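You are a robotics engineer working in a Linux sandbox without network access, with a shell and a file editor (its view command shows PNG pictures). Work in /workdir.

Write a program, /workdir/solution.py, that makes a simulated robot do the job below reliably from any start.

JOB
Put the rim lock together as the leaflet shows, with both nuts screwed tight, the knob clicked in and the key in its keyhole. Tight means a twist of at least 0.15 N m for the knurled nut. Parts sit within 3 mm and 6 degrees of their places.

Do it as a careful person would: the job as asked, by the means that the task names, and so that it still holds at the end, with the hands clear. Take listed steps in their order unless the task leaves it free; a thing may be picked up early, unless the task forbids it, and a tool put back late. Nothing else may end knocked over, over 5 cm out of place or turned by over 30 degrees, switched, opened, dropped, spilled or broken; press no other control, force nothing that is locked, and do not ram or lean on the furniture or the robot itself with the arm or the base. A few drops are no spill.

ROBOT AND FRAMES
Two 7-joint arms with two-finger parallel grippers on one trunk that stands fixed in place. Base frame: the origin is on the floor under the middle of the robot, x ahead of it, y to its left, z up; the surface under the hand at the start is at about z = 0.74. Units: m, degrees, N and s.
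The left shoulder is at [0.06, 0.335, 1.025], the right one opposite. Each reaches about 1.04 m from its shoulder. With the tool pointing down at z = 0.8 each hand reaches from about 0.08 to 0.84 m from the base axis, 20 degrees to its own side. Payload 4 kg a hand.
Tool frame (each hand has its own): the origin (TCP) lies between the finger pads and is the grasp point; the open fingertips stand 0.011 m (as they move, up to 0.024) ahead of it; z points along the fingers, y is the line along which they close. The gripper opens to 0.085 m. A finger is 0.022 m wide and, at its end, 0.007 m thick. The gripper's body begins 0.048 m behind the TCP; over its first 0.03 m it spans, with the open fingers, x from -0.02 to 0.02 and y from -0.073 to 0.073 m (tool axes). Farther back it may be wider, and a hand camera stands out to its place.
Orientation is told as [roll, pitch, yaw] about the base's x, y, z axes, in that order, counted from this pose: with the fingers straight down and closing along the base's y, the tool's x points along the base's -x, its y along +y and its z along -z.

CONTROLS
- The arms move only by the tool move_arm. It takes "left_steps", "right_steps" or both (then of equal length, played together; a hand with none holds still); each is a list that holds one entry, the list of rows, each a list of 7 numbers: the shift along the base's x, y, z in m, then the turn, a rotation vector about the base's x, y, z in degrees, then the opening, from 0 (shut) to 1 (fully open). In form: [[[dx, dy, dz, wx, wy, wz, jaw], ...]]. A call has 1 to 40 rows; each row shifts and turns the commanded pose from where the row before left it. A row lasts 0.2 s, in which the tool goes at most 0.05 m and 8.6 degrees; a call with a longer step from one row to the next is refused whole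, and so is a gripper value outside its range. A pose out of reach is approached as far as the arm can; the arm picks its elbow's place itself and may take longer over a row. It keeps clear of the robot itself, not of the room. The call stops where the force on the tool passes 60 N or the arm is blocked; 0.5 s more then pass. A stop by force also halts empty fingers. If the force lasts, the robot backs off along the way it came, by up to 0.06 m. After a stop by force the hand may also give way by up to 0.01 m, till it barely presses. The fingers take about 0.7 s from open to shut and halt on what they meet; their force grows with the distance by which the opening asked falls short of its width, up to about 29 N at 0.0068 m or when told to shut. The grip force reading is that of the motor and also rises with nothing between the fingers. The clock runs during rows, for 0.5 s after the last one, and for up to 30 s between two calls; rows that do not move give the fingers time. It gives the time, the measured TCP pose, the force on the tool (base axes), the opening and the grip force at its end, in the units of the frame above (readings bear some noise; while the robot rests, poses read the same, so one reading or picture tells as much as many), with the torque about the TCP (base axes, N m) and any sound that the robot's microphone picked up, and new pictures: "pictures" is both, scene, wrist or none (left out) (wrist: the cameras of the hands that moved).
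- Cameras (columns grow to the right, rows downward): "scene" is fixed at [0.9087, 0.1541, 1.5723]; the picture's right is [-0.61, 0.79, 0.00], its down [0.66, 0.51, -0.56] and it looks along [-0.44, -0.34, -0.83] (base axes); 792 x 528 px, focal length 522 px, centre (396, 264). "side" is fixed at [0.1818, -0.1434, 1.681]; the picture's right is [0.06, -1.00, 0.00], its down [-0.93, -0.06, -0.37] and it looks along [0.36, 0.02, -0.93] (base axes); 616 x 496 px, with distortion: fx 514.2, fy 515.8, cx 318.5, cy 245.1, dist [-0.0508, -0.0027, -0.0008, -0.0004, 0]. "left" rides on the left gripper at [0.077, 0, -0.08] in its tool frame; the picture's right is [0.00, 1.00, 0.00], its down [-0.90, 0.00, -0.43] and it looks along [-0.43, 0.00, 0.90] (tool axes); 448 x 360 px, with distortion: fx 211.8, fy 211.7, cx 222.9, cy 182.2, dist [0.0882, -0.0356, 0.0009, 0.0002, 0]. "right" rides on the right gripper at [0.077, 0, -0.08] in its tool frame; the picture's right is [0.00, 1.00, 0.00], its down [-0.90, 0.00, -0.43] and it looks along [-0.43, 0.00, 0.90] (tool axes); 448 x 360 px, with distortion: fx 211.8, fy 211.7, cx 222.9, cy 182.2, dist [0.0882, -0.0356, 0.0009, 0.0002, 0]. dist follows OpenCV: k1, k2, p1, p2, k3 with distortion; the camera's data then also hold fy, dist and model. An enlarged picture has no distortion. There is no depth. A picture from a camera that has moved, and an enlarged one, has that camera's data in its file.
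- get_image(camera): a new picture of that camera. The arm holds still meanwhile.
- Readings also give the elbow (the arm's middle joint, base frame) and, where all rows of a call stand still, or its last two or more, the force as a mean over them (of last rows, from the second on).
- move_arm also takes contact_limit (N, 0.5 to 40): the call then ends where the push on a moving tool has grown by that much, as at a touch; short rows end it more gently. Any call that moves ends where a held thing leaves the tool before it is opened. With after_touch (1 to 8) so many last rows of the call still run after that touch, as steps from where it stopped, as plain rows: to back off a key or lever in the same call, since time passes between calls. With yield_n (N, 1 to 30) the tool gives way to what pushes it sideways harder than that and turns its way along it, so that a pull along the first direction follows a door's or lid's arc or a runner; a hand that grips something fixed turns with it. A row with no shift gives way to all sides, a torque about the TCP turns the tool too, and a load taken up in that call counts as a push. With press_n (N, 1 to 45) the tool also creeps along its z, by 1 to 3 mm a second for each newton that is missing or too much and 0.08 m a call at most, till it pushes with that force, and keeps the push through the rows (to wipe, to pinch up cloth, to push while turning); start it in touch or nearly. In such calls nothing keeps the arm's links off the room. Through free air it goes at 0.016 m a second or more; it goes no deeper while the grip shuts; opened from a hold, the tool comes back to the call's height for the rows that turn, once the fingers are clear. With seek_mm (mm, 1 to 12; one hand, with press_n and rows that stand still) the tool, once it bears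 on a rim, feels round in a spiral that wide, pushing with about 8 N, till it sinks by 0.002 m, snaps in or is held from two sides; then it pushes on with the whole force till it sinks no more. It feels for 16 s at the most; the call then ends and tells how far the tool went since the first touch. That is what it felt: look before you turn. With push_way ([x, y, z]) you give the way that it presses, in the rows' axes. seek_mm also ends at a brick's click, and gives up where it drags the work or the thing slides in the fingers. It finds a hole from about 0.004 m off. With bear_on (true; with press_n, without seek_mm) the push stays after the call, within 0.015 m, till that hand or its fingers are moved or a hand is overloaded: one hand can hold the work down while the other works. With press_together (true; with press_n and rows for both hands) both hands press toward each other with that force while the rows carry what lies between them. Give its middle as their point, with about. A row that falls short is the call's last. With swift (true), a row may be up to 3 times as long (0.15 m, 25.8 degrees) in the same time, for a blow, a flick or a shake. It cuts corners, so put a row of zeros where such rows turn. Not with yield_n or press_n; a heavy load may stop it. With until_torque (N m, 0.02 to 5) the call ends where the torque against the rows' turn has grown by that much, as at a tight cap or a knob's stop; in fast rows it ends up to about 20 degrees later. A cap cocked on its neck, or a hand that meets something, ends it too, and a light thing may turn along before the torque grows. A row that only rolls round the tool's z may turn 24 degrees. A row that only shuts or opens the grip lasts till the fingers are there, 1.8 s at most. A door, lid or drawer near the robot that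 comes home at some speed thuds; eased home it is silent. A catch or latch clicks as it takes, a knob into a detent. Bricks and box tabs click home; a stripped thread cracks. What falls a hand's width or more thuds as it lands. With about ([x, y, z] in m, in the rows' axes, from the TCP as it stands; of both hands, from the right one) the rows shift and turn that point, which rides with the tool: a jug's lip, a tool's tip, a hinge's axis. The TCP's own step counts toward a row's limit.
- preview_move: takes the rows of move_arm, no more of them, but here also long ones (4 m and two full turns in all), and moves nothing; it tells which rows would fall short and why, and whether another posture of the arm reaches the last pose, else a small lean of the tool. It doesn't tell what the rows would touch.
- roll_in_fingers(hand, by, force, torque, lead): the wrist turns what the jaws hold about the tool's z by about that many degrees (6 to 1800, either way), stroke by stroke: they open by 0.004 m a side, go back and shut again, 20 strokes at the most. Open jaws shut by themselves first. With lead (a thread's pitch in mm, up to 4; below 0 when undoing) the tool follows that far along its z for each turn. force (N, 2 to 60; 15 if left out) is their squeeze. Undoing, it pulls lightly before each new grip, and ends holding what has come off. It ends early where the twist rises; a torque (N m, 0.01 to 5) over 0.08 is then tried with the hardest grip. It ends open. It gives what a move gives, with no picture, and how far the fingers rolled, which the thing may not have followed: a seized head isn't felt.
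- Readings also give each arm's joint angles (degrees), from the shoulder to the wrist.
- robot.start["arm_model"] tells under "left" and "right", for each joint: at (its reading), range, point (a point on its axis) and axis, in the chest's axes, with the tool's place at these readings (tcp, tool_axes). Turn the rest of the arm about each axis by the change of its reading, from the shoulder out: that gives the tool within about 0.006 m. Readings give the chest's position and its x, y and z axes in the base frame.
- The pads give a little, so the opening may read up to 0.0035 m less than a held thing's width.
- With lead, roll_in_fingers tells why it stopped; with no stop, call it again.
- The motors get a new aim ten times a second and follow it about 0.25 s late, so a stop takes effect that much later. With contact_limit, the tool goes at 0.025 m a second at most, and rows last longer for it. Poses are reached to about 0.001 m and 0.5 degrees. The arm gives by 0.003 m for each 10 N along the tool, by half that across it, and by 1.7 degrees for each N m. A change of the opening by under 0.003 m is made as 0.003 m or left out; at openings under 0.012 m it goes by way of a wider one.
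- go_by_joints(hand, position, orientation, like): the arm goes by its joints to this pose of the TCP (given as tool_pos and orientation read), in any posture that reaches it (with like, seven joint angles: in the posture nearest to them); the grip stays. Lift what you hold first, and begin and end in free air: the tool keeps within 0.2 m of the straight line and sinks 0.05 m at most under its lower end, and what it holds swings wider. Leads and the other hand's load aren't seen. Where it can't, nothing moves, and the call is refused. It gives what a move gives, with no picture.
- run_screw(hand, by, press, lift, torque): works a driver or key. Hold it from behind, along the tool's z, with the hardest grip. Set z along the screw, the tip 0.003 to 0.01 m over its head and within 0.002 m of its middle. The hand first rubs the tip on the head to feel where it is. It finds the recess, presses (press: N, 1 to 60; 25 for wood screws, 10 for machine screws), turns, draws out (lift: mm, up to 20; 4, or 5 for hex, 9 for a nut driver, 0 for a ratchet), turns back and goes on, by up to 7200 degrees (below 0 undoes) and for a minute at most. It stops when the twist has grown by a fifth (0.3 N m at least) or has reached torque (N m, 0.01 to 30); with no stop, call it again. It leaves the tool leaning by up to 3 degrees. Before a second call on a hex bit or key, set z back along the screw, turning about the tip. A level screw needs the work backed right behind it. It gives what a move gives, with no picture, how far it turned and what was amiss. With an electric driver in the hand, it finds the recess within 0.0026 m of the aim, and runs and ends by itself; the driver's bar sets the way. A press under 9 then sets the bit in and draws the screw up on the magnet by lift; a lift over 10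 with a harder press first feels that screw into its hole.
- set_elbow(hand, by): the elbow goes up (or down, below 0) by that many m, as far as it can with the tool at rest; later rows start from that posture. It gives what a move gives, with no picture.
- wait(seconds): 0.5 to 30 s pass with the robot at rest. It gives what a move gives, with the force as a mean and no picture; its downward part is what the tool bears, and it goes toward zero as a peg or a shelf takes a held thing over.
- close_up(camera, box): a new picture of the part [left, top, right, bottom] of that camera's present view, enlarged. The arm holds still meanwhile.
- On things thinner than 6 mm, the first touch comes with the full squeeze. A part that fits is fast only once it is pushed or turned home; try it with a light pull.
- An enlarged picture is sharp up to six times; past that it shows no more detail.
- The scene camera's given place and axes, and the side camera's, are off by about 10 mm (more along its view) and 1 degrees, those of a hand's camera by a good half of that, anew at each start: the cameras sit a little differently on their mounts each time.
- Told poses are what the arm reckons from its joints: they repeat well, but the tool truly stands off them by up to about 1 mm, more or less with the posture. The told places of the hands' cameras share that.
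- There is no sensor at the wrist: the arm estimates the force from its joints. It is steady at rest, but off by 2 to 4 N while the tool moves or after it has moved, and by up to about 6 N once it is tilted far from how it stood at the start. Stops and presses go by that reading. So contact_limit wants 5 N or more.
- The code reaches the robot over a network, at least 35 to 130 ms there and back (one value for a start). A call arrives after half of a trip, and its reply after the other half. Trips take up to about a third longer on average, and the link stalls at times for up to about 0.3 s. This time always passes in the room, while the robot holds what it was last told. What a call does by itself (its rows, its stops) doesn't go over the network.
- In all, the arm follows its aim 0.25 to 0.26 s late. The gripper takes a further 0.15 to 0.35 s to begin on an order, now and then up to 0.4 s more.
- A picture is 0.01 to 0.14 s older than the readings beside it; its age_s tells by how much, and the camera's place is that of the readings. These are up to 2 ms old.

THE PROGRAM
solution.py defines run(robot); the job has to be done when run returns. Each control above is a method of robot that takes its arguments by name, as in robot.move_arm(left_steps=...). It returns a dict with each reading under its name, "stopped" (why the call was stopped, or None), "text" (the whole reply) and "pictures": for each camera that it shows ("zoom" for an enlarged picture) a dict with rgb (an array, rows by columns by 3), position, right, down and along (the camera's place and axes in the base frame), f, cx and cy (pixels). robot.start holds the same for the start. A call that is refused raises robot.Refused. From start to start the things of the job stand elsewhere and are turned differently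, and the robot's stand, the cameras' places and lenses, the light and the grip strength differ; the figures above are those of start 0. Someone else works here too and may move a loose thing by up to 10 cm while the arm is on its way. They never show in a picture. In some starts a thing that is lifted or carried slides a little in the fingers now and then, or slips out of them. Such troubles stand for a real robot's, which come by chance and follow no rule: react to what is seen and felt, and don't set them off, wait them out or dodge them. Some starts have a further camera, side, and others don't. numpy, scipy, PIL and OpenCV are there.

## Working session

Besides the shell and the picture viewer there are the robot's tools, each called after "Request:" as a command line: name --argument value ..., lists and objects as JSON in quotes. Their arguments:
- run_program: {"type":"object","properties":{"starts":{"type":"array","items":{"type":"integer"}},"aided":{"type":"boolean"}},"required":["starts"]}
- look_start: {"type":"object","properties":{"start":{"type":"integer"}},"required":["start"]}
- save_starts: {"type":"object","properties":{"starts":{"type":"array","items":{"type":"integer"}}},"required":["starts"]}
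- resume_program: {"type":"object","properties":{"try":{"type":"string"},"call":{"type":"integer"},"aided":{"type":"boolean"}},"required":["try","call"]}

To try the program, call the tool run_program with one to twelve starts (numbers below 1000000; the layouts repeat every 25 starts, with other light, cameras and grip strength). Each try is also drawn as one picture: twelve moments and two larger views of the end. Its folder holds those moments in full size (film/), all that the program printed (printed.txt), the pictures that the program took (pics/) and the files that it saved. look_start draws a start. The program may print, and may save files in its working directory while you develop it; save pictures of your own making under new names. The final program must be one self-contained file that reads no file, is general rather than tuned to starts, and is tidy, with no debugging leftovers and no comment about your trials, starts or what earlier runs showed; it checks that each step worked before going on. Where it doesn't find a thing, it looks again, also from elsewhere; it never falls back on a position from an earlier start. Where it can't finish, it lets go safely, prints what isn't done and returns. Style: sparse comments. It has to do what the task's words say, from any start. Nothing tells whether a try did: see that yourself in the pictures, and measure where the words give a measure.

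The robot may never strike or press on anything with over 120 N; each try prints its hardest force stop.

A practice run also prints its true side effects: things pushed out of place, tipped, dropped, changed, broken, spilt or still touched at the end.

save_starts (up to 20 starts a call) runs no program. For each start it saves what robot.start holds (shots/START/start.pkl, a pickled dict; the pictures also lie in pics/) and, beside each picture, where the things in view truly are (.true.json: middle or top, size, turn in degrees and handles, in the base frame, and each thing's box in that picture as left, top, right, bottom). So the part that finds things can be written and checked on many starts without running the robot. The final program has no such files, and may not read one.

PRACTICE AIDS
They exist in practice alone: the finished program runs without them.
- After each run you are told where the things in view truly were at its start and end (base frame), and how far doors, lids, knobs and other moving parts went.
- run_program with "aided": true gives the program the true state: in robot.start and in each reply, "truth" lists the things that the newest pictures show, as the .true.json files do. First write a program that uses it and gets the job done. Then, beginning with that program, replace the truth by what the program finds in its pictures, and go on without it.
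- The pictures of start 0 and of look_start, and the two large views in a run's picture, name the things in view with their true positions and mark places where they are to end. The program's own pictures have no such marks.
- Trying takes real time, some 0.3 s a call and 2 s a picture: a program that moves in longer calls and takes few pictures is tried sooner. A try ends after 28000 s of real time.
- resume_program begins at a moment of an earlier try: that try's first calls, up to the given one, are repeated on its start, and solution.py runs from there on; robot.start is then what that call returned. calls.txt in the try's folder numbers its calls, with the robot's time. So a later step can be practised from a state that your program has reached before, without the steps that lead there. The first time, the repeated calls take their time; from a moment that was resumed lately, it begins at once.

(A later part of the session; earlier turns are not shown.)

View /workdir/tmp/a.png

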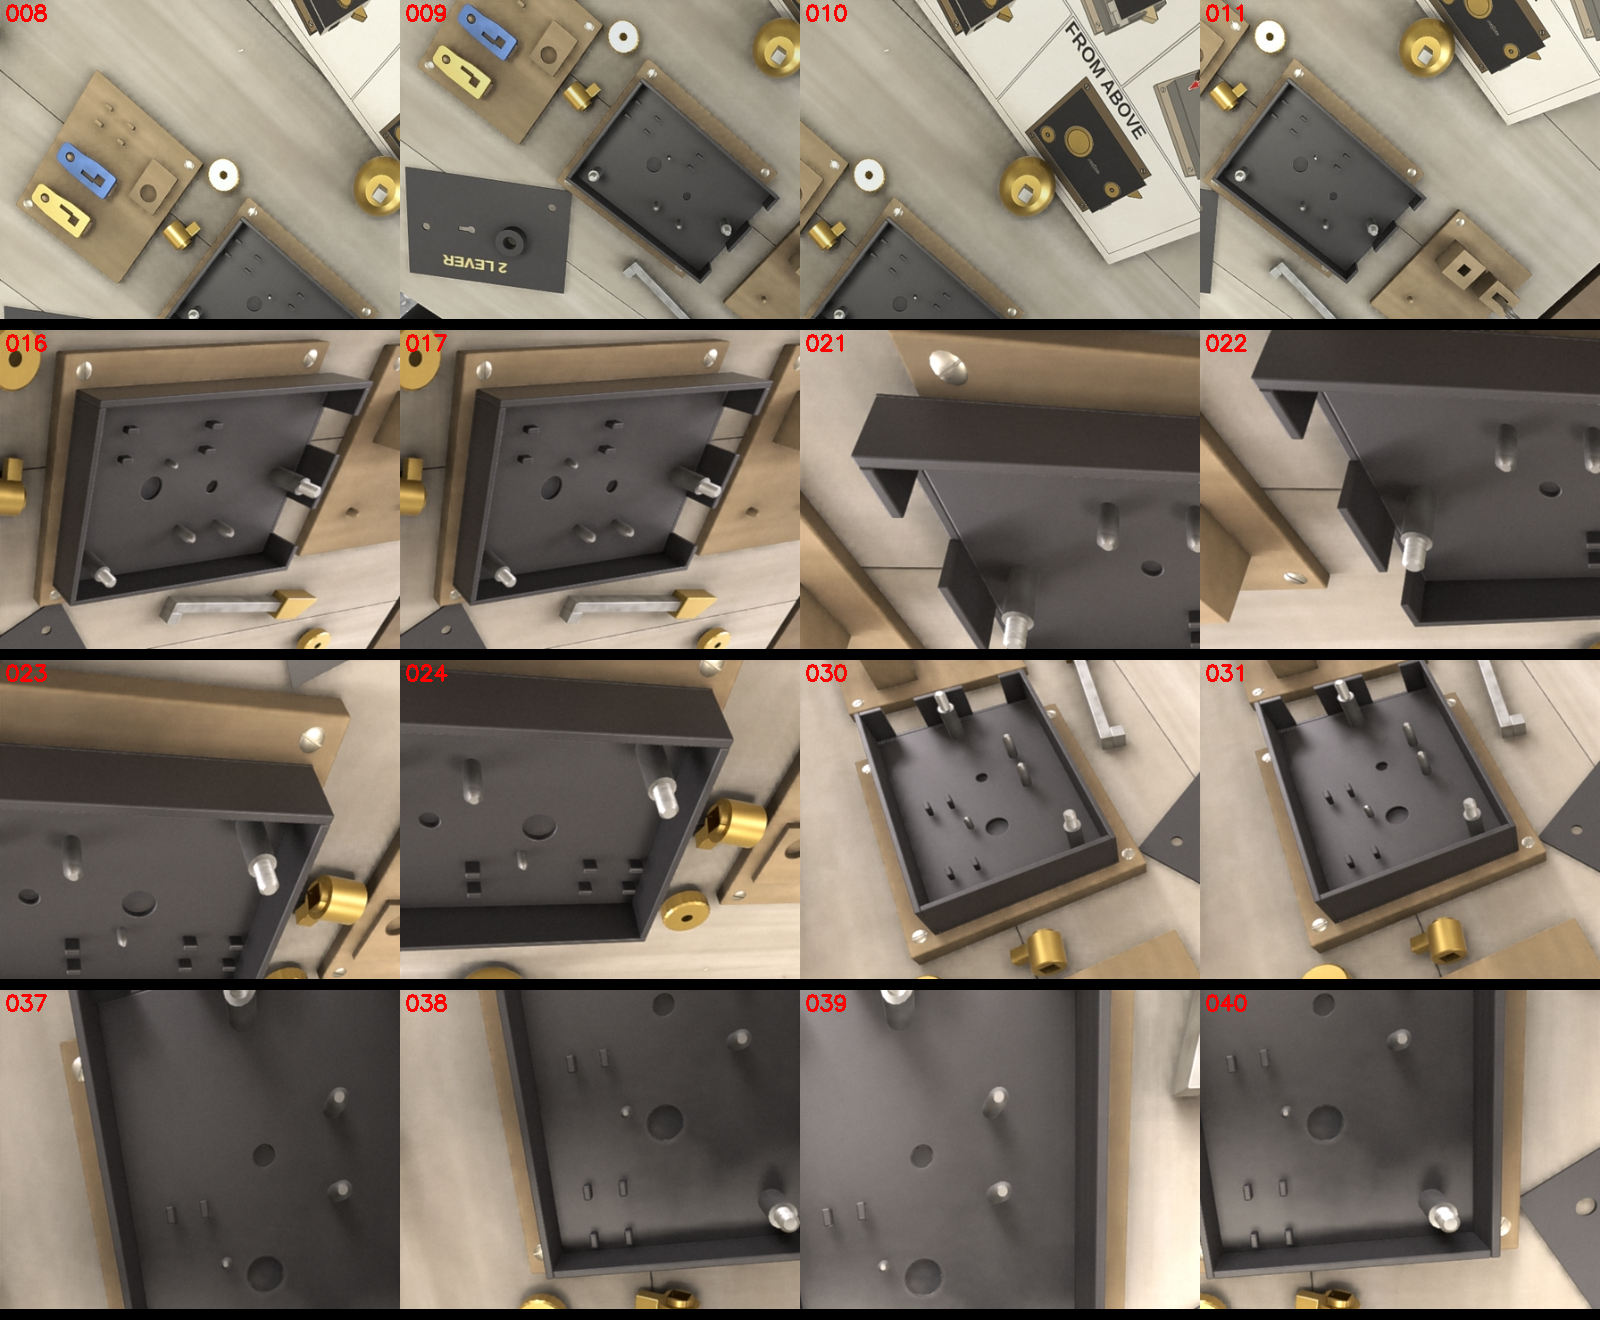

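```bash
cd /workdir && cat build; cat devhook.py; cat show.py; sed -n 107,260p src/i_bench.py
```

```text
#!/bin/bash
# ./build [extra dev files]: joins src into solution.py
cd /workdir; cat src/[a-y]_*.py "$@" > solution.py; python3 -m py_compile solution.py && wc -l solution.py
import pickle as _pk, time as _time
np.set_printoptions(precision=2,suppress=True,linewidth=220)
_N=[0]
_LF=open('log.txt','w');_TR=[None];_print=print
def LOG(*a):_print('%4.0f'%_time.process_time(),*a,flush=True,file=_LF)
def print(*a):
    LOG('!!',*a)
    if not str(a[0]).startswith('Trying'):_print(*a)
def TRUTH(name,c):
    L=[t for t in (_TR[0] or []) if t['name']==name]
    if L:return min(L,key=lambda t:np.linalg.norm(np.array(t['centre'])-c))
def DUMP(tag,view,bench=None,**extra):
    _N[0]+=1
    if bench is not None:extra.update(case=bench.case,poses=[p.T for p in bench.parts])
    _pk.dump(dict(tag=tag,png=cv2.imencode('.png',view.rgb)[1],f=view.f,c=view.c,tool=view.tool,camera=inv(view.tool)@view.T,width=view.width,truth=_TR[0],**extra),open('v%03d.pkl'%_N[0],'wb'))
    if tag!='survey':
        kind,name=tag.split(' ',1);e=''
        if 'held' in extra:
            T=view.tool@extra['held'][1];P=_K[extra['held'][0]];c=apply(T,P.shape.centre);t=TRUTH(name,c)
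            if t:e='ERR tool %s tilt %.0f/%d yaw %.0f/%d'%((c-t['centre'])@view.tool[:3,:3]*1e3,lean(T),t['tilt'],heading(T),t['yaw'])
        elif bench is not None:
            P=next((p for p in bench.parts if p.name==name and not p.placed and p.T is not None),None);t=P and TRUTH(name,P.centre)
            if t:e='ERR %s tilt %.0f/%d yaw %.0f/%d'%((P.centre-t['centre'])*1e3,lean(P.T),t['tilt'],heading(P.T),t['yaw'])
        LOG('      [v%03d %s]'%(_N[0],tag),e)
_K=kit()
import os as _os
class _Count:
    def __init__(s,r,n=0):s._r=r;s.n=n;s.start=r.start;s.Refused=r.Refused
    def __getattr__(s,k):
        f=getattr(s._r,k)
        def g(**kw):
            s.n+=1;r=f(**kw)
            t=r.get('text','')
            if r.get('pictures'):_TR[0]=r.get('truth')
            for l in t.split('\n'):
                if 'sound' in l.lower() or 'heard' in l.lower():LOG('   SOUND',s.n,l[:200])
            return r
        return g
def SAVE(job,tag):
    r=job.arms[0].robot
    if max(a.reply.get('clock',0) for a in job.arms)>globals().get('CAP',3000):raise Trouble('DEV CAP')
    LOG('== SAVE',tag,'call',r.n,'clock',job.arms[0].reply.get('clock'),job.arms[1].reply.get('clock'))
    st={k:v for k,v in r.start.items() if k!='pictures'};st['pictures']={k:dict(v,rgb=np.zeros(v['rgb'].shape,'u1')) for k,v in r.start['pictures'].items() if k in('left','right')}
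    _pk.dump(dict(start=st,case=job.case,fix=[T for _,T in job.fixtures],blinds=[T for _,T in job.blinds],parts=[(p.T,p.placed) for p in job.parts],arms=[(a.camera,a.T,a.aim,a.jaw,a.width) for a in job.arms]),open('s%04d.pkl'%r.n,'wb'))
def RESTORE(robot,f):
    d=_pk.load(open(f,'rb'));robot.start=d['start'];job=Job(robot);job.case=d['case']
    job.fixtures=list(zip([job.case_shape,lever_board_shape(),key_board_shape()],d['fix']))
    job.blinds=[(leaflet_room(),T) for T in d['blinds'][:-1]]+[(surroundings(),job.case)]
    for p,(T,pl) in zip(job.parts,d['parts']):p.T,p.placed=T,pl
    job.key.holder=d['fix'][2]@at(25.7, 26, 7.6) @ pose(R=turn(Y, 4))
    for a,x in zip(job.arms,d['arms']):a.camera,a.T,a.aim,a.jaw,a.width=x
    job.map();return job

DROPS=globals().get('DROPS',{})
_carry=Job.carry;_done=set()
def _sab(self,part,plan,target):
    i=self.parts.index(part);arm=plan.arm
    r=np.random.default_rng([i,int(abs(arm.robot.start['left_tool_pos'][0])*1e4),DROPS.get('seed',0)])
    if i not in _done and r.random()<DROPS.get(i,DROPS.get('all',0)):
        _done.add(i);B=pose(UP*.05)@target@inv(arm.held);f=r.uniform(DROPS.get('lo',.05),1)
        T=arm.tool(arm.joints(arm.aim)*(1-f)+f*arm.joints(B))
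        T2=T@pose(R=turn([r.normal()*.3,1,0],r.uniform(-1,1)*DROPS.get('tilt',20)))
        T=T2 if np.isfinite(arm.strain(T2)) else T
        load=apply(arm.held,part.shape.points[:600]);pts=np.concatenate([*hand_points(40),load])
        while not(self.terrain.airy(T,pts,12*MM) and apply(T,pts)[:,2].min()>BENCH+LOWEST):T=arm.raised(T,.004)
        self.travel(arm,T,load);LOG('SABOTAGE',part.name,round(f,2),apply(inv(self.case)@arm.T@arm.held,part.shape.centre)*1e3)
        arm.open(arm.width+10);arm.shift(UP*.02);arm.open(0);self.check_hold(part,plan)
    _done.add(i)
    return _carry(self,part,plan,target)
Job.carry=_sab
def lean(T):return np.degrees(np.arccos(np.clip(T[2, 2], -1, 1)))
from dev import *
# show.py run n n n ... : overlays
K=kit();CS=case_shape()
def overlay(f,W=640,H=500):
    v=load(f);d=v.d;B=[]
    C=d.get('local');C=d.get('case') if C is None else C
    if C is not None:B.append((CS,C))
    for p,T in zip(K,d.get('poses',[])):
        if T is not None:B.append((p.shape,T))
    if 'held' in d:B.append((K[d['held'][0]].shape,v.tool@d['held'][1]))
    k=min(W/v.size[0],H/v.size[1])
    im=draw(v,B,v.hiding,k) if '-n' not in sys.argv else cv2.resize(v.rgb,None,fx=k,fy=k,interpolation=cv2.INTER_CUBIC)
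    o=np.zeros((H,W,3),'u1');o[:im.shape[0],:im.shape[1]]=im[:H,:W];cv2.putText(o,f[-8:-4]+' '+v.tag,(4,16),0,.55,(0,255,0),2);return o
if __name__=='__main__':
    a=[x for x in sys.argv[1:] if x!='-n']
    r=glob.glob(f'runs/{a[0]}')[0];n=len(a)-1;c=1 if n==1 else 2 if n<=4 else 3;W=1400//c if n>1 else 1100
    I=[overlay(f'{r}/v{int(i):03d}.pkl',W,int(W*.78)) for i in a[1:]]
    I+=[0*I[0]]*(-len(I)%c)
    save('a',np.vstack([np.hstack(I[i:i+c]) for i in range(0,len(I),c)]))
    def calibrate(self):
        """Finds where the cameras truly sit on the hands, and with that where the case is."""
        seen = [s for arm in self.arms for s in self.sightings(arm)]

        def misfit(x):
            case, mounts = self.case @ twist(x[:6]), dict(zip(self.arms, x[6:].reshape(2, 6)))
            errors = [(case[2, 3] - BENCH) / (0.5 * MM), case[2, :2] / 0.001]
            errors += [m / [0.004, 0.004, 0.01, 0.01, 0.01, 0.01] for m in mounts.values()]
            for arm, tool, points in seen:
                error = apply(inv(tool @ arm.camera @ twist(mounts[arm])) @ case, self.case_shape.corners) - points
                error -= 0.6 * unit(points) * (error * unit(points)).sum(1, keepdims=True)
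                errors.append(error.ravel() / (0.6 * MM))
            return np.hstack(errors)

        best = least_squares(misfit, np.zeros(18), loss='soft_l1', x_scale=1e-3)
        self.case = self.case @ twist(best.x[:6])
        for arm, mount in zip(self.arms, best.x[6:].reshape(2, 6)):
            arm.camera = arm.camera @ twist(mount)
        LOG(' mounts',best.x[6:]*np.tile(np.repeat([1e3,57.3],3),2),best.fun[15:].reshape(10,-1).std(1),'case',self.case[:3,3]*1e3,heading(self.case),lean(self.case))  # dev

    def spot(self, u, v):
        return apply(self.case, np.array([u, v, 0]) * MM)

    def find_leaflet(self, views):
        model = leaflet_shape()
        for u in 0, -120, 120:
            views = views + [self.overlook(self.spot(u, 170), 0.37, 0.2, 3)]
            chart = Chart(views, np.array([self.spot(-380, 100), self.spot(380, 320)]), 3 * MM)
            (_, T), = chart.matches(model, np.eye(3), [BENCH + 3 * MM], 1, heading(self.case) + np.arange(-14, 15), 300)
            T, score = fit(model, T, views, (3, 3, 0.5, 0.3, 0.3, 0.7))
            LOG('leaflet',round(score,2),apply(inv(self.case),T[:3,3])*1e3,heading(inv(self.case)@T))  # dev
            if score > 0.33:
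                return [(leaflet_room(), pose([*T[:2, 3], BENCH], turn(UP, heading(T))))]
        return [(leaflet_room(), self.case @ at(u, 125)) for u in (-100, 100)]

    def find_board(self, model, side, views):
        """One of the two holders that flank the case."""
        region = np.array([self.spot(side * 110, -110), self.spot(side * 260, 110)])
        for v in 0, -70, 70, 0:
            matches = Chart(views, region, 1.5 * MM).matches(
                model, np.eye(3), [BENCH], 3, heading(self.case) + np.arange(-6, 7, 2), 220)
            T, score = likeliest(fit(model, T, views, (2, 2, 0.2, 0.1, 0.1, 1.5)) for _, T in matches)
            LOG('board',round(score,2),untwist(inv(self.case)@T)*np.repeat([1e3,57.3],3))  # dev
            if score > 0.33:
                return model, T
            views = [self.overlook(self.spot(side * 175, v), 0.33, 0.14, 3)]
        raise Trouble('a holder beside the case was not found')

    def sweep(self, wider=0):
        return [self.overlook(self.spot(u * (1 + wider / 12), v * (1 + wider / 12)), 0.37, 0.165, 4)
                for u, v in ((190, -150), (190, 60), (0, -150), (-190, -150), (-190, 60), (0, 60))]

    def get_bearings(self):
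        for arm in self.arms:
            arm.swing_to(arm.home)
        self.case = self.find_case()
        self.terrain = Terrain([(Model([box(WOOD, -700, 700, -420, 500, 0, 85)], 50), self.case)]
                               + [(leaflet_room(), self.case @ at(u, 115)) for u in (-100, 100, 500)], BENCH)
        self.calibrate()
        views = self.sweep()
        self.blinds = self.find_leaflet([views[1], *views[4:]]) + [(surroundings(), self.case)]
        self.fixtures = [(self.case_shape, self.case), self.find_board(lever_board_shape(), -1, views),
                         self.find_board(key_board_shape(), 1, views)]
        levers, keys = (T for _, T in self.fixtures[1:])
        holders = {'brass lever': levers @ at(-28, -38, 17), 'blued lever': levers @ at(-28, 0, 17),
                   'door key': keys @ at(25.7, 26, 7.6) @ pose(R=turn(Y, 4))}
        for part in self.parts:
            part.T = part.holder = holders.get(part.name)
        self.survey(views)

    def survey(self, views, region=None, wanted=None, propped=False):
        """Checks the loose parts against these views, and searches them for those that are not where they were."""
        if region is None:
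            region = np.array([self.spot(u, v) for u in (-340, 360) for v in (-290, 240)])
        for part in self.loose():
            showing = [v for v in views if v.inside(v.project(part.points)[0]).mean() > 0.9]
            if showing:
                T, score = fit(part.shape, part.T, showing, (1.5, 1.5, 0.7, 1, 1, 2), self.near(part, part.T))
                LOG(' check',part.name,round(score,2),(apply(T,part.shape.centre)-part.centre)*1e3)  # dev
                part.T = T if score > 0.33 else None
        for part in sorted(self.parts, key=lambda p: -p.shape.radius - 0.01 * (p in self.nuts)):
            if part.T is None:
                self.map()
                chart = Chart(views, region, 1.25 * MM, self.bodies(), self.blinds)
                anyhow = propped and part is wanted
                T, score = self.ransack(part, chart) if anyhow else self.search(part, chart, 4, 0.48)
                LOG(' found',part.name,round(score,2),*([apply(inv(self.case)@T,part.shape.centre)*1e3,'up',T[2,:3]] if score else []))  # dev
                part.T = T if score > (0.22 if part is wanted else 0.36) else None
        for v in views:DUMP('survey',v,self)  # dev
        self.map()

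    def in_keyhole(self, part, T):
        """Whether this is the key, with its shank through the keyhole and its bit under the slot."""
        T = inv(self.case) @ T
        depth = RIM * MM - T[2, 3]
        if part is not self.key or min(T[0, 0], T[2, 2]) < 0.5 or depth < 0:
            return False
        u, v, _ = apply(T, UP * depth / T[2, 2]) / MM
        return -4 < u - KEYHOLE[0] < 12 and abs(v - KEYHOLE[1]) < 3

    def judge(self, part, T, views, spread=(1.5, 1.5, 1.5, 3, 3, 4), **options):
        """Fits the part; the score is less where it would hang in the air, be sunk in, or have the wrong colour."""
        model = part.shape
        others = self.near(part, T)
        T, score = fit(model, T, views, spread, others, **options)
        centre, points = apply(T, model.centre), apply(T, model.points[:200])
        raised = points[:80] + UP * 3.5 * MM
        sunk = 1 - np.mean(in_sight(others, centre + 2 * UP, raised) & (raised[:, 2] > BENCH))
        score *= all(np.linalg.norm(centre - p.centre) > 8 * MM for p in self.loose(part))
        score *= 0.8 ** (self.terrain.fall(points) > 5 * MM) * max(1 - 1.5 * sunk, 0.4, self.in_keyhole(part, T))
        return T, score * hue(model, T, views)

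    def search(self, part, chart, most, enough):
        """The pose, at or near one of its rests, in which the part best explains the chart's edges."""
        def judge(T):
            T, score = self.judge(part, T, chart.views, most=160)
            centre = apply(T, part.shape.centre)
            return T, score * 0.7 ** sum(np.linalg.norm(centre - miss) < 8 * MM for miss in part.misses)

        best = np.eye(4), -1
        for floors in FLOORS[:3], FLOORS[3:]:
            for k, rest in enumerate(part.rests):
                fits = [judge(T) for _, T in chart.matches(part.shape, swing(rest, UP), floors, most)]
                first, _ = likeliest(fits)
                T, score = likeliest(fits + [judge(first @ A) for A in part.alikes])
                if 0.15 < score < enough:
                    tipped = [self.terrain.rest(part.shape, L) for L in leaning(part.shape, T)]
                    T, score = likeliest([(T, score), *map(judge, tipped)])
                LOG('      ',round((floors[0]-BENCH)*1e3),k,np.round([f[1] for f in fits],2),round(score,2))  # dev
                best = likeliest([best, (T, score * (0.87 if k or floors[0] > BENCH else 1))])
                if best[1] > enough:
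                    return best
        return best

    def ransack(self, part, chart):
        """Searches for the part in every attitude."""
        def judge(T):
            return self.judge(part, T, chart.views, (2, 2, 3, 7, 7, 5), rounds=4, most=160)

        matches = [chart.matches(part.shape, swing(up, UP), FLOORS, 1, count=80)[0] for up in attitudes(part.shape)]
        fits = sorted((judge(T) for _, T in sorted(matches, key=lambda m: -m[0])[:64]), key=lambda f: -f[1])[:3]
        LOG('       ransack',len(matches),np.round([f[1] for f in fits],2))  # dev
        rivals = [L for T, _ in fits for L in leaning(part.shape, T) + [T @ A for A in part.alikes]]
        return likeliest([*fits, *map(judge, rivals)])

    def outlooks(self, arm, model, T, others, distance, tilts, views, along):
        """Options for go_to_see: cheap if they show much of the model, are unlike these views, and look along."""
        centre, samples = apply(T, model.centre), apply(T, model.points[:40]) + UP * MM
        poses, costs, lines = arm.vantages(centre, distance, tilts)
        for line in np.unique(lines.round(6), axis=0):
            hidden = 1 - in_sight(others, centre - distance * line, samples).mean()
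            alike = sum(max(0.8 - np.linalg.norm(line - unit(centre - view.eye)), 0) for view in views)
            costs[np.abs(lines - line).max(1) < 1e-5] += 4 * hidden + 5 * alike - 5 * abs(line @ along)
        return [(cost + 0.4 * arm.parked, arm, P) for cost, P in zip(costs, poses)]
```

```bash
cd /workdir && ./build devhook.py && tail -5 solution.py
```

```text
2270 solution.py
        arm.open(arm.width+10);arm.shift(UP*.02);arm.open(0);self.check_hold(part,plan)
    _done.add(i)
    return _carry(self,part,plan,target)
Job.carry=_sab
def lean(T):return np.degrees(np.arccos(np.clip(T[2, 2], -1, 1)))
```

Request:
run_program --starts '[15]' --aided true

```text
start 15: the program ran to its end; ended at 113 s after 68 calls; force stops 0; side effects: none; picture: runs/033_start15/film.png
truly, at the start (base frame, m): latch bolt middle [0.459, -0.171, 0.747], turned -100.0 degrees; latch spring middle [0.377, 0.154, 0.745], turned -30.0 degrees; follower middle [0.566, 0.017, 0.748], turned -10.0 degrees; dead bolt middle [0.335, -0.183, 0.747], turned -102.0 degrees; brass lever middle [0.519, 0.101, 0.759], turned -90.0 degrees; blued lever middle [0.557, 0.101, 0.759], turned -90.0 degrees; lock cover middle [0.406, 0.013, 0.747], turned 121.0 degrees; door key middle [0.583, -0.283, 0.784], turned -90.0 degrees; knurled nut middle [0.622, 0.017, 0.746], turned 118.0 degrees; knurled nut middle [0.409, -0.264, 0.746], turned -1.0 degrees; door knob middle [0.691, -0.084, 0.776], turned -172.0 degrees; oak peg middle [0.42, 0.233, 0.767], turned -90.0 degrees; door board middle [0.512, 0.27, 0.781], turned -90.0 degrees; oak peg middle [0.42, 0.271, 0.767], turned -90.0 degrees; door board middle [0.552, 0.27, 0.781], turned -90.0 degrees;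 oak peg middle [0.42, 0.309, 0.767], turned -90.0 degrees
truly, at the end (base frame, m): latch bolt middle [0.459, -0.171, 0.747], turned -100.0 degrees; latch spring middle [0.377, 0.154, 0.745], turned -30.0 degrees; follower middle [0.566, 0.017, 0.748], turned -10.0 degrees; dead bolt middle [0.335, -0.183, 0.747], turned -102.0 degrees; brass lever middle [0.519, 0.101, 0.759], turned -90.0 degrees; blued lever middle [0.557, 0.101, 0.759], turned -90.0 degrees; lock cover middle [0.406, 0.013, 0.747], turned 121.0 degrees; door key middle [0.583, -0.283, 0.784], turned -90.0 degrees; knurled nut middle [0.622, 0.017, 0.746], turned 118.0 degrees; knurled nut middle [0.409, -0.264, 0.746], turned -1.0 degrees; door knob middle [0.691, -0.084, 0.776], turned -172.0 degrees; door stile middle [0.377, 0.59, 0.76], turned -90.0 degrees; door stile middle [0.437, 0.59, 0.76], turned -90.0 degrees; oak peg middle [0.42, 0.309, 0.767], turned -90.0 degrees; oak peg middle [0.42, 0.271, 0.767], turned -90.0 degrees; door board middle [0.512, 0.27, 0.781], turned -90.0 degrees
Giving up: the lock case could not be seen well enough.
Not in place: latch spring, latch bolt, follower, dead bolt, brass lever, blued lever, lock cover, knurled nut, knurled nut, door knob, door key.
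```

```bash
cd /workdir && cat runs/033_start15/log.txt; cat src/d_fit.py src/e_find.py
```

```text
   3 case 0.72 [ 0.55 -0.09  0.72] -89.94884135114545
   3  cal left 0.34 [560.62 -98.8  736.39] -90.38 0.61
   4  cal left 0.43 [550.83 -87.91 740.59] -90.76 0.89
   5  cal left 0.47 [557.2  -90.44 742.25] -89.83 0.28
   5  cal left 0.33 [556.33 -88.92 736.58] -90.29 0.5
   6  cal left 0.22 [581.21 -73.58 726.71] -90.63 0.22
   7  cal left 0.69 [556.21 -81.88 742.47] -90.33 0.19
   8  cal left 0.28 [563.16 -89.6  736.89] -90.49 0.45
   8  cal left 0.38 [563.33 -85.24 739.52] -90.34 0.58
   9  cal left 0.7 [560.88 -95.92 745.29] -90.33 0.67
   9  cal left 0.33 [561.94 -88.98 738.31] -90.78 0.5
   9 !! Giving up: the lock case could not be seen well enough.
   9 !! Not in place: latch spring, latch bolt, follower, dead bolt, brass lever, blued lever, lock cover, knurled nut, knurled nut, door knob, door key.
# Pictures, and fitting models to the edges in them.

def sample(image, u, v):
    return cv2.remap(image, u.astype(np.float32), v.astype(np.float32), cv2.INTER_LINEAR)


def tensor(image):
    gx, gy = (cv2.Scharr(image, cv2.CV_32F, *d, scale=1 / 32) for d in ((1, 0), (0, 1)))
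    return np.dstack([(gx * gx).sum(2), (gx * gy).sum(2), (gy * gy).sum(2)])


def across(J, nx, ny):
    """Strength of the edge with this normal, less that of a crossing one."""
    normal = J[..., 0] * nx * nx + 2 * J[..., 1] * nx * ny + J[..., 2] * ny * ny
    other = J[..., 0] + J[..., 2] - normal
    return np.maximum(np.sqrt(np.maximum(normal, 0)) - np.sqrt(np.maximum(other, 0)), 0)


def join(tiles):
    """One picture from overlapping ones that were taken from the same place."""
    if len(tiles) == 1:
        return tiles[0]
    f = np.mean([t['f'] for t in tiles])
    size = np.array(tiles[0]['rgb'].shape[1::-1])
    corners = np.array([(np.array([[0, 0], size - 1]) - [t['cx'], t['cy']]) * f / t['f'] for t in tiles])
    lo, hi = corners[:, 0].min(0), corners[:, 1].max(0)
    u, v = np.meshgrid(*[np.minimum(np.arange(n), np.arange(n)[::-1]) + 0.1 for n in size])
    feather = (np.minimum(u, 20) * np.minimum(v, 20))[..., None]
    total = 0
    for t in tiles:
        k = f / t['f']
        warp = np.array([[k, 0, -k * t['cx'] - lo[0]], [0, k, -k * t['cy'] - lo[1]]])
        total += cv2.warpAffine(np.dstack([t['rgb'] * feather, feather]).astype(np.float32), warp,
                                tuple((hi - lo).astype(int)))
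    covered = total[..., 3] > 0.005
    nearest = ndimage.distance_transform_edt(~covered, return_distances=False, return_indices=True)
    total = total[tuple(nearest)]
    return dict(rgb=np.rint(total[..., :3] / total[..., 3:]).astype(np.uint8), f=f, cx=-lo[0], cy=-lo[1])


class View:
    """An undistorted picture from a hand's camera; the fingers hide part of it."""

    def __init__(self, picture, tool, camera, width):
        self.T, self.tool, self.hiding = tool @ camera, tool, [(hand_shape(round(width)), tool)]
        self.f, self.c = picture['f'], np.array([picture['cx'], picture['cy']])
        self.width = width  # dev
        self.rgb = np.asarray(picture['rgb'])
        self.size = np.array(self.rgb.shape[1::-1])
        self.J = tensor(cv2.GaussianBlur(np.sqrt(self.rgb.astype(np.float32) + 10), (0, 0), 0.8))
        self.grain = max(0.03, np.percentile(np.sqrt(self.J[..., 0] + self.J[..., 2]), 35))

    @property
    def eye(self):
        return self.T[:3, 3]

    def project(self, points):
        c = apply(inv(self.T), points)
        return self.f * c[..., :2] / np.maximum(c[..., 2:], 1e-3) + self.c, c[..., 2]

    def rays(self, uv):
        return np.c_[(uv - self.c) / self.f, np.ones(len(uv))] @ self.T[:3, :3].T

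    def inside(self, uv, margin=2):
        return ((uv > margin) & (uv < self.size - 1 - margin)).all(-1)

    def trace(self, model, T, others, reach, most):
        """Edge strength along the normals of the model's visible edge points."""
        k = model.outline(apply(inv(T), self.eye))
        k = k[self.inside(self.project(apply(T, model.points[k]))[0])][:2 * most]
        points = apply(T, model.points[k])
        seen = in_sight([(model, T), *others, *self.hiding], self.eye, points)
        k, points = k[seen][:most], points[seen][:most]
        if len(k) < 8:
            return None
        uv, depth = self.project(points)
        n = unit(self.project(points + 1e-4 * model.tangent[k] @ T[:3, :3].T)[0] - uv)[:, ::-1] * [1, -1]
        scale = self.f / np.median(depth)
        half = int(np.clip(reach * scale, 4, 70))
        s = np.arange(-half, half + 1)
        J = sample(self.J, uv[:, :1] + s * n[:, :1], uv[:, 1:] + s * n[:, 1:])
        strength = across(J, n[:, :1], n[:, 1:])
        # How far a point's picture moves along its normal when the point moves.
        push = np.c_[n * self.f, -(n * (uv - self.c)).sum(1)] / depth[:, None] @ self.T[:3, :3].T
        return Trace(points, push, strength, half, scale, self.grain, n)


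class Trace:
    """The edges that a picture shows on either side of a model's edge points."""

    def __init__(self, points, push, strength, half, scale, grain, normals):
        self.points, self.push, self.half, self.scale, self.normals = points, push, half, scale, normals
        a, b, c = strength[:, :-2], strength[:, 1:-1], strength[:, 2:]
        peak = (b >= a) & (b > c)
        self.offset = np.arange(1 - half, half) + np.where(peak, (a - c) / np.minimum(2 * (a - 2 * b + c), -1e-9), 0)
        self.weight = peak * b ** 2 / (b ** 2 + (2 * grain) ** 2) * (0.75 + 0.25 * np.minimum(b / (12 * grain), 1))
        self.tolerance = max(0.8, 0.2 * MM * scale)

    def match(self, shift, width):
        w = self.weight * np.exp(-0.5 * ((self.offset - shift[:, None]) / width) ** 2)
        best = np.arange(len(w)), w.argmax(1)
        return self.offset[best], w[best]

    def support(self, shifts, width):
        """Mean edge evidence for many candidate shifts of the points."""
        r = int(2 * width + 1)
        bell = np.exp(-0.5 * (np.arange(-r, r + 1) / width) ** 2)
        padded = np.pad(self.weight, ((0, 0), (2 * r, 2 * r)))
        n = self.weight.shape[1] + 2 * r
        field = np.max([padded[:, i:i + n] * g for i, g in enumerate(bell)], 0)
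        column = np.clip(np.rint(shifts + self.half - 1 + r), 0, n - 1).astype(int)
        return field[np.arange(len(field)), column].mean(1)

    def score(self, shift):
        """The share of points on edges, in the direction where that is least."""
        w = self.match(shift, 1.3 * self.tolerance)[1]
        facing = (self.normals @ circle(0, 0, 1, 16)[:8].T) ** 4
        return (w @ facing / (facing.sum(0) + 2)).min() / 2 + w.mean() / 2

    def jacobian(self, pivot):
        return np.c_[self.push @ pivot[:3, :3], np.cross(self.points - pivot[:3, 3], self.push) @ pivot[:3, :3]]


def search(traces, jacobians, spread, play, rng):
    """Random search for the small motion that puts most edge points on edges."""
    best, cov = np.zeros(len(spread)), np.diag(spread ** 2)
    for _ in range(4):
        x = best + rng.standard_normal((500, len(spread))) @ np.linalg.cholesky(cov).T
        x[0] = best
        score = -0.004 * ((x / spread) ** 2).sum(1)
        for t, J in zip(traces, jacobians):
            width = max(t.tolerance, 0.8 * play * t.scale, 0.3 * np.sqrt(((J @ cov) * J).sum(1).mean()))
            score += t.support(x @ J.T, width) / len(traces)
        top = x[np.argsort(-score)[:20]]
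        best, cov = top[0], 0.7 * np.cov(top.T) + 0.06 * cov
    return best


def solve(traces, jacobians, x, prior, bias, widths):
    for width in widths:
        H, g = np.diag(1 / prior ** 2), -bias / prior ** 2
        for t, J in zip(traces, jacobians):
            offset, w = t.match(J @ x, width * t.tolerance)
            w = w * min(1, 60 / len(w)) / t.tolerance ** 2
            H, g = H + J.T @ (J * w[:, None]), g + J.T @ (w * offset)
        x = np.linalg.solve(H, g)
    return x


def fit(model, T, views, spread, others=(), pads=None, rounds=3, most=260, play=0.5):
    """Refines a pose; spread is how far off it may be (mm and degrees). Also returns the share of edges found.

    Each of several views may itself be out of place by play. The pose of a held part is in tool axes and its
    spread in those of the pads; how large it looks is not trusted.
    """
    spread = np.array(spread, float) * np.repeat([MM, np.pi / 180], 3)
    play = play * MM if len(views) > 1 else 1e-6
    prior = np.r_[spread, np.tile([play, play, 3 * play if pads is None else 3 * MM], len(views))]
    frames = [np.eye(4) if pads is None else view.tool for view in views]
    sights = [swing(UP, apply(frame @ T, model.centre) - view.eye) for frame, view in zip(frames, views)]
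    total, score, rng = np.zeros(len(prior)), 0, np.random.default_rng(0)
    for i in range(rounds):
        reach = 2.5 * (spread[:3].max() + model.radius * spread[3:].max() / 2) / (1 + 2 * i) + play
        pivot = pose(apply(T, model.centre)) if pads is None else pads
        traces, jacobians = [], []
        for view, frame, sight, own in zip(views, frames, sights, np.arange(6, len(prior)).reshape(-1, 3)):
            frame = pose(sight @ total[own]) @ frame
            t = view.trace(model, frame @ T, others, reach, most)
            if t:
                J = np.zeros((len(t.points), len(prior)))
                J[:, :6], J[:, own] = t.jacobian(frame @ pivot), t.push @ sight
                traces.append(t)
                jacobians.append(J)
        if not traces:
            return T, 0
        x = np.zeros(len(prior))
        if i < rounds - 1:
            x[:6] = search(traces, [J[:, :6] for J in jacobians], spread / (1 + 3 * i), play * (i == 0), rng)
        x = solve(traces, jacobians, x, prior, total, (2.5, 1.8, 1.3, 1.3))
        total += x
        T = pivot @ twist(x[:6]) @ inv(pivot) @ T
        score = np.average([t.score(J @ x) for t, J in zip(traces, jacobians)], weights=[len(J) for J in jacobians])
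    return T, score


def likeliest(fits, default=None):
    return max(fits, key=lambda f: f[1], default=default)


def apart(model, A, B):
    """The most that any corner of the model differs between two poses."""
    return np.linalg.norm(apply(A, model.corners) - apply(B, model.corners), axis=1).max()


def leaning(model, T):
    """The pose tipped to four sides."""
    middle, level = pose(apply(T, model.centre)), turn(UP, heading(T))
    return [middle @ pose(R=turn(axis, a)) @ inv(middle) @ T for axis in level.T[:2] for a in (-18, 18)]


def hue(model, T, views):
    """Near one if the model's brass and blued faces have their colours in the pictures, less if not."""
    right = []
    for view in views:
        uv = view.project(apply(T, 0.9 * model.points[:150] + 0.1 * model.centre))[0]
        uv = uv[view.inside(uv)]
        if len(uv):
            colours = cast([(model, T)], view.eye, view.rays(uv))[1]
            r, _, b = sample(view.rgb, uv[:, :1], uv[:, 1:])[:, 0].T.astype(float)
            right += [*((r > 1.7 * b) | (r > 190))[colours == BRASS], *(b > 1.1 * r)[colours == BLUE]]
    return min(1, 0.4 + 1.5 * np.mean(right)) if right else 1


# Finding things: outlines as seen from above are slid over the edges of several views.

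BINS, LEVEL = 8, 4 * MM


def bin_of(direction):
    return np.arctan2(direction[:, 1], direction[:, 0]) / np.pi * BINS % BINS


@functools.lru_cache(6)
def edges_of(view):
    """Rays through the edge pixels, the bench-plane direction of each edge, and its weight."""
    xx, xy, yy = view.J.transpose(2, 0, 1)
    normal = 0.5 * np.arctan2(2 * xy, xx - yy)
    nx, ny = np.cos(normal), np.sin(normal)
    strength = across(view.J, nx, ny)
    u, v = np.meshgrid(*map(np.arange, view.size))
    ridge = (strength >= sample(strength, u + nx, v + ny)) & (strength > sample(strength, u - nx, v - ny))
    ridge &= (strength > 2 * view.grain) & view.inside(np.dstack([u, v]), 3)
    uv = np.c_[u[ridge], v[ridge]]
    rays, beside = (r / -r[:, 2:] for r in (view.rays(uv), view.rays(uv + np.c_[-ny[ridge], nx[ridge]])))
    return uv, rays, beside - rays, 1 / (1 + (4 * view.grain / strength[ridge]) ** 2)


def fresh_edges(view, known, blinds):
    """The edges that the known things do not account for, and that the blinds do not cover."""
    edges = edges_of(view)
    mask = np.zeros(view.size[::-1], np.uint8)
    for model, T in known:
        points = apply(T, model.points[model.outline(apply(inv(T), view.eye))])
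        points = points[view.inside(view.project(points)[0])]
        u, v = np.rint(view.project(points[in_sight(known, view.eye, points)])[0]).astype(int).T
        mask[v, u] = 1
    reach = int(1.1 * MM * view.f / (view.eye[2] - BENCH) + 0.5)
    mask = cv2.dilate(mask, cv2.getStructuringElement(cv2.MORPH_ELLIPSE, (2 * reach + 1,) * 2))
    keep = (mask[edges[0][:, 1], edges[0][:, 0]] == 0) & np.isinf(cast(blinds, view.eye, edges[1])[0])
    return [e[keep] for e in edges[1:]]


@functools.cache
def template(model, rest, count):
    R = np.reshape(rest, (3, 3))
    eye = model.centre + 2 * R[2]
    k = model.outline(eye)
    k = k[np.abs(model.tangent[k] @ R[2]) < 0.9][:3 * count]
    k = k[in_sight([(model, np.eye(4))], eye, model.points[k])][:count]
    return (model.points[k] - model.centre) @ R.T, model.tangent[k] @ R.T


@functools.cache
def attitudes(model):
    """Upward directions that between them come near every way in which the model may be propped."""
    ups = unit(np.random.default_rng(0).standard_normal((3000, 3)))
    ups = ups[np.ptp(model.corners @ ups.T, axis=0) < 0.082]
    marks, chosen = ups * np.maximum(model.hi - model.centre, 0.02), []
    while len(ups):
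        chosen.append(ups[0])
        keep = np.linalg.norm(marks - marks[0], axis=1) > 7.5 * MM
        ups, marks = ups[keep], marks[keep]
    return chosen


class Chart:
    def __init__(self, views, corners, cell, known=(), blinds=()):
        self.views, self.lo, self.cell = views, corners.min(0)[:2], cell
        self.edges = [fresh_edges(view, known, blinds) for view in views]
        self.shape = tuple(np.ceil((corners.max(0)[:2] - self.lo) / cell).astype(int))
        self.pad = int(0.11 / cell) + 40
        self.levels = {}
        self.grid = self.lo + np.moveaxis(np.indices(self.shape), 0, -1) * cell
        self.ground = Terrain(known, BENCH).height(self.grid) if known else np.full(self.shape, np.inf)

    def level(self, n):
        """Per edge direction, how much more evidence each cell holds than its surroundings."""
        if n not in self.levels:
            total, cover = np.zeros((BINS, *self.shape), np.float32), np.zeros(self.shape, np.float32)
            grid = np.dstack([self.grid, np.full(self.shape, n * LEVEL)])
            for view, (rays, direction, weight) in zip(self.views, self.edges):
                cells = np.rint((view.eye[:2] + rays[:, :2] * (view.eye[2] - n * LEVEL) - self.lo) / self.cell)
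                ok = ((cells >= 0) & (cells < self.shape)).all(1)
                (i, j), b, weight = cells[ok].astype(int).T, bin_of(direction[ok]), weight[ok]
                field = np.zeros_like(total)
                for near in (np.floor(b), np.floor(b) + 1):
                    np.maximum.at(field, (near.astype(int) % BINS, i, j), weight * np.minimum(2 - 2 * abs(b - near), 1))
                field = np.array([np.maximum(f, 0.6 * cv2.dilate(f, np.ones((3, 3)))) for f in field])
                total += field - cv2.blur(field.mean(0), (11, 11))
                cover += view.inside(view.project(grid)[0])
            field = (100 * total / np.maximum(cover, 1)).clip(-127, 127).astype(np.int8)
            self.levels[n] = np.pad(field, ((0, 0), (self.pad,) * 2, (self.pad,) * 2))
        return self.levels[n]

    def matches(self, model, R, floors, most, yaws=None, count=110):
        """The best places for a model that rests turned by R on a floor at one of these heights."""
        points, tangents = template(model, tuple(R.ravel()), count)
        if yaws is None:
            yaws = np.linspace(0, 360, int(np.clip(3 * model.radius / self.cell, 24, 120)), endpoint=False)
        depth = -((model.points - model.centre) @ R[2]).min()
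        best, which = np.full(self.shape, -30000, np.int16), np.zeros(self.shape, int)
        options = list(itertools.product(floors, yaws))
        starts = {floor: np.where(self.ground < floor - 4 * MM, -10000, 0).astype(np.int16) for floor in floors}
        for index, (floor, yaw) in enumerate(options):
            spun = turn(UP, yaw)
            cells = np.rint((points @ spun.T)[:, :2] / self.cell).astype(int) + self.pad
            bins = np.rint(bin_of(tangents @ spun.T)).astype(int) % BINS
            score = starts[floor].copy()
            for (i, j), b, n in zip(cells, bins, np.rint((floor + depth + points[:, 2]) / LEVEL)):
                score += self.level(n)[b, i:i + self.shape[0], j:j + self.shape[1]]
            which[score > best] = index
            best = np.maximum(best, score)
        peaks = np.argwhere(best == ndimage.maximum_filter(best, max(3, int(0.012 / self.cell))))
        found = []
        for cell in peaks[np.argsort(-best[tuple(peaks.T)])[:most]]:
            floor, yaw = options[which[tuple(cell)]]
            T = pose([*self.lo + cell * self.cell, floor + depth], turn(UP, yaw) @ R) @ pose(-model.centre)
            found.append((best[tuple(cell)] / 100 / len(points), T))
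        return found
```

```bash
cd /workdir && grep -h "mounts" runs/0*/log.txt | sed 's/.*mounts \[//; s/\].*//' | awk '{printf "%6.1f %6.1f %6.1f | %6.1f %6.1f %6.1f\n",$1,$2,$3,$7,$8,$9}' | sort -u -k3,3n | awk '!s[int($1) int($2) int($3) int($5) int($7)]++' | head -70; echo; grep -H " case 0" runs/0[23]*/log.txt | cut -c1-90 | sort -t' ' -k1,1 | awk '{print}' | tail -50; grep -h " cal " runs/0[23]*/log.txt | awk '{print $4}' | sort -n | head -40 | tr '\n' ' '
```

```text
  -0.9   -4.2   -6.8 |    2.1   -4.8   -7.0
   0.2  -10.7   -6.2 |   -3.1    5.8    1.4
   1.4   -5.0   -5.8 |    3.8   -0.5   -7.1
   0.1    0.8   -5.7 |    2.9   -2.5   -0.8
  -3.0   -1.4   -4.3 |   -7.9    4.0    1.0
   3.8   -4.0   -4.0 |    0.9   -0.1    7.0
  -4.0    0.7   -3.6 |   -1.3   -1.5   -9.8
  -3.8    0.5   -3.3 |   -0.8   -1.7   -9.7
  -0.7   -0.9   -2.3 |   -2.8   -3.5  -11.6
   0.3    2.4   -1.9 |    3.3    2.4   -3.8
  -0.1   -2.5   -1.8 |   -4.3    1.5   13.1
   6.0    0.3   -1.3 |    1.4   -3.9  -10.6
   5.9    0.3   -1.2 |    1.2   -3.9  -10.8
   1.5    3.8   -1.0 |    2.0    1.5    0.5
   5.4    0.5   -0.7 |   -0.0   -6.2   -5.6
  -2.2   -9.0   -0.4 |    4.7    8.4   -0.9
  -0.7   -2.4    0.6 |    1.2   -3.2   -0.7
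   2.5   -5.3    1.0 |    1.5   -1.1   11.9
  -3.5    1.0    1.5 |    2.9   -1.8    2.3
  -0.4    1.7    1.8 |    4.0   -6.1    9.9
   3.4   -0.1    1.9 |   -0.7   -1.3    1.3
  -2.8    1.3    2.5 |    4.9    1.2   -5.7
   0.3   -7.2    2.6 |    2.4    5.0   -8.5
   3.1    2.9    3.5 |    2.6   -6.1   -3.9
   1.3   -2.2    4.1 |   -0.0   -4.1    9.2
  -4.1   -2.8    4.4 |    2.1    2.9  -10.6
  -1.7    0.1    4.9 |   -5.1   -1.1    2.9
  -6.4    0.7    5.5 |    5.2   -0.2    1.2
   6.2    6.3    5.9 |   -0.1   -1.6    2.1
  -4.0    0.8    6.7 |    0.2   -2.8    1.9
  -3.7    4.2    6.8 |    4.9   -2.9    0.9
   5.2    2.9    7.3 |    4.7   -3.8   16.4
  -1.7   -2.1    7.5 |    4.4    2.0    1.8
   0.3   -5.7    9.5 |    2.2    1.2   16.4
  -0.7    1.4   10.3 |   -6.5    1.2    5.2
  -2.5   -3.1   11.1 |    5.0   -7.0   -2.4
   0.7   -0.0   14.1 |    1.5   -0.1   -2.4
   6.1    5.0   14.3 |    1.8   -0.6   -5.8

runs/031_start86/log.txt:  67  case 0.61 [ 0.75  0.25  0.67  0.04 -0.01 -0.13]
runs/031_start86/log.txt:  68  case 0.61 [-0.26 -0.06  0.09  0.01  0.02 -0.  ]
runs/031_start86/log.txt:  68  case 0.62 [ 0.23  0.02  0.01 -0.    0.    0.02]
runs/031_start86/log.txt:  68  case 0.64 [-0.64 -0.6  -0.51  0.1   0.03  0.16]
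runs/031_start86/log.txt:  69  case 0.59 [-0.09  0.1  -0.01  0.02  0.   -0.09]
runs/031_start86/log.txt:  69  case 0.64 [-0.92 -0.45 -0.18  0.1   0.07  0.18]
runs/031_start86/log.txt:  70  case 0.65 [ 0.11  0.11 -0.09  0.01  0.01 -0.02]
runs/031_start86/log.txt:  70  case 0.65 [-0.77 -0.57 -0.47  0.06  0.06  0.18]
runs/031_start86/log.txt:  71  case 0.58 [ 0.82  0.26  0.52  0.03 -0.   -0.01]
runs/031_start86/log.txt:  71  case 0.6 [ 0.81 -0.01  0.2   0.01  0.03 -0.  ]
runs/031_start86/log.txt:  71  case 0.64 [-0.75 -0.61 -0.77  0.    0.13  0.18]
runs/031_start86/log.txt:  72  case 0.54 [ 1.12  0.29  0.31 -0.05  0.01 -0.04]
runs/031_start86/log.txt:  75  case 0.63 [ 0.3  -0.35  0.66 -0.09 -0.03 -0.05]
runs/031_start86/log.txt:  76  case 0.64 [ 0.47 -0.51  0.39 -0.05 -0.04  0.  ]
runs/031_start86/log.txt:  76  case 0.66 [ 0.14 -0.28  0.12 -0.09 -0.    0.05]
runs/031_start86/log.txt:  77  case 0.63 [ 0.24  0.19  0.09 -0.02 -0.01 -0.02]
runs/031_start86/log.txt:  77  case 0.64 [ 0.07 -0.07  0.06 -0.   -0.    0.  ]
runs/031_start86/log.txt:  78  case 0.55 [ 0.51  0.04 -0.09  0.02  0.    0.03]
runs/031_start86/log.txt:  79  case 0.58 [ 0.17  0.08 -0.02 -0.03 -0.03 -0.  ]
runs/031_start86/log.txt:  79  case 0.58 [ 0.57 -0.17  0.19 -0.05  0.   -0.08]
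runs/031_start86/log.txt:  79  case 0.64 [-0.06 -0.    0.22 -0.01 -0.   -0.05]
runs/031_start86/log.txt:  80  case 0.58 [ 0.41 -0.07  0.39 -0.05  0.   -0.05]
runs/031_start86/log.txt:  80  case 0.59 [ 0.11 -0.18  0.15 -0.05 -0.02  0.01]
runs/031_start86/log.txt:  80  case 0.59 [ 0.31  0.21  0.11  0.01 -0.02 -0.03]
runs/031_start86/log.txt:  81  case 0.62 [ 0.49  0.09  0.12 -0.11  0.09 -0.04]
runs/031_start86/log.txt:  81  case 0.63 [ 0.07  0.05  0.27  0.02 -0.03  0.06]
runs/031_start86/log.txt:  84  case 0.58 [ 0.71  0.6   0.45  0.04 -0.04  0.06]
runs/031_start86/log.txt:  84  case 0.68 [ 0.17  0.02  0.06  0.02 -0.02  0.14]
runs/031_start86/log.txt:  85  case 0.64 [ 0.27  0.27 -0.13  0.17  0.03 -0.01]
runs/031_start86/log.txt:  85  case 0.66 [ 0.09 -0.13  0.05  0.   -0.05  0.06]
runs/031_start86/log.txt:  86  case 0.59 [ 0.46  0.43 -0.47 -0.01  0.02 -0.06]
runs/031_start86/log.txt:  87  case 0.62 [ 0.3  -0.25 -0.15 -0.05  0.01  0.07]
runs/031_start86/log.txt:  87  case 0.65 [ 0.36  0.7   0.43  0.34  0.02 -0.04]
runs/031_start86/log.txt:  88  case 0.64 [ 0.29 -0.41  0.62 -0.06  0.1  -0.04]
runs/031_start86/log.txt:  88  case 0.66 [-0.53  0.1   0.35 -0.04  0.05 -0.03]
runs/031_start86/log.txt:  89  case 0.76 [ 0.85 -0.22  0.48  0.02  0.04 -0.01]
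runs/031_start86/log.txt:  91  case 0.68 [ 0.24  0.38  0.16  0.04  0.04 -0.04]
runs/031_start86/log.txt:  91  case 0.74 [ 0.42 -0.49  0.53 -0.07 -0.05  0.08]
runs/031_start86/log.txt:  91  case 0.75 [-0.08 -0.1  -0.09 -0.05 -0.01  0.01]
runs/031_start86/log.txt:  95  case 0.8 [-0.55 -0.89 -0.54  0.02  0.12 -0.12]
runs/031_start86/log.txt:  96  case 0.58 [1.12 1.17 0.7  0.02 0.02 0.12]
runs/031_start86/log.txt:  97  case 0.8 [0.11 0.55 0.18 0.04 0.04 0.12]
runs/031_start86/log.txt:  98  case 0.59 [ 1.03  0.6   0.57  0.   -0.03  0.04]
runs/031_start86/log.txt:  99  case 0.75 [-0.09 -0.16 -0.1  -0.12  0.05  0.01]
runs/031_start86/log.txt: 102  case 0.66 [-0.93 -0.22 -0.64  0.06  0.04  0.15]
runs/031_start86/log.txt: 102  case 0.79 [ 0.61  0.01  0.46  0.03 -0.02 -0.03]
runs/031_start86/log.txt: 103  case 0.81 [-0.08 -0.13  0.12 -0.03  0.    0.  ]
runs/031_start86/log.txt: 104  case 0.64 [ 0.36  0.34  0.3  -0.03 -0.02  0.08]
runs/031_start86/log.txt: 104  case 0.65 [ 0.84 -0.37  0.15  0.03  0.    0.02]
runs/033_start15/log.txt:   3 case 0.72 [ 0.55 -0.09  0.72] -89.94884135114545
0.19 0.22 0.22 0.26 0.28 0.33 0.33 0.34 0.38 0.41 0.43 0.46 0.47 0.47 0.48 0.5 0.51 0.51 0.52 0.52 0.52 0.53 0.53 0.53 0.55 0.56 0.56 0.56 0.57 0.57 0.57 0.57 0.57 0.57 0.58 0.58 0.58 0.58 0.58 0.58 
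```

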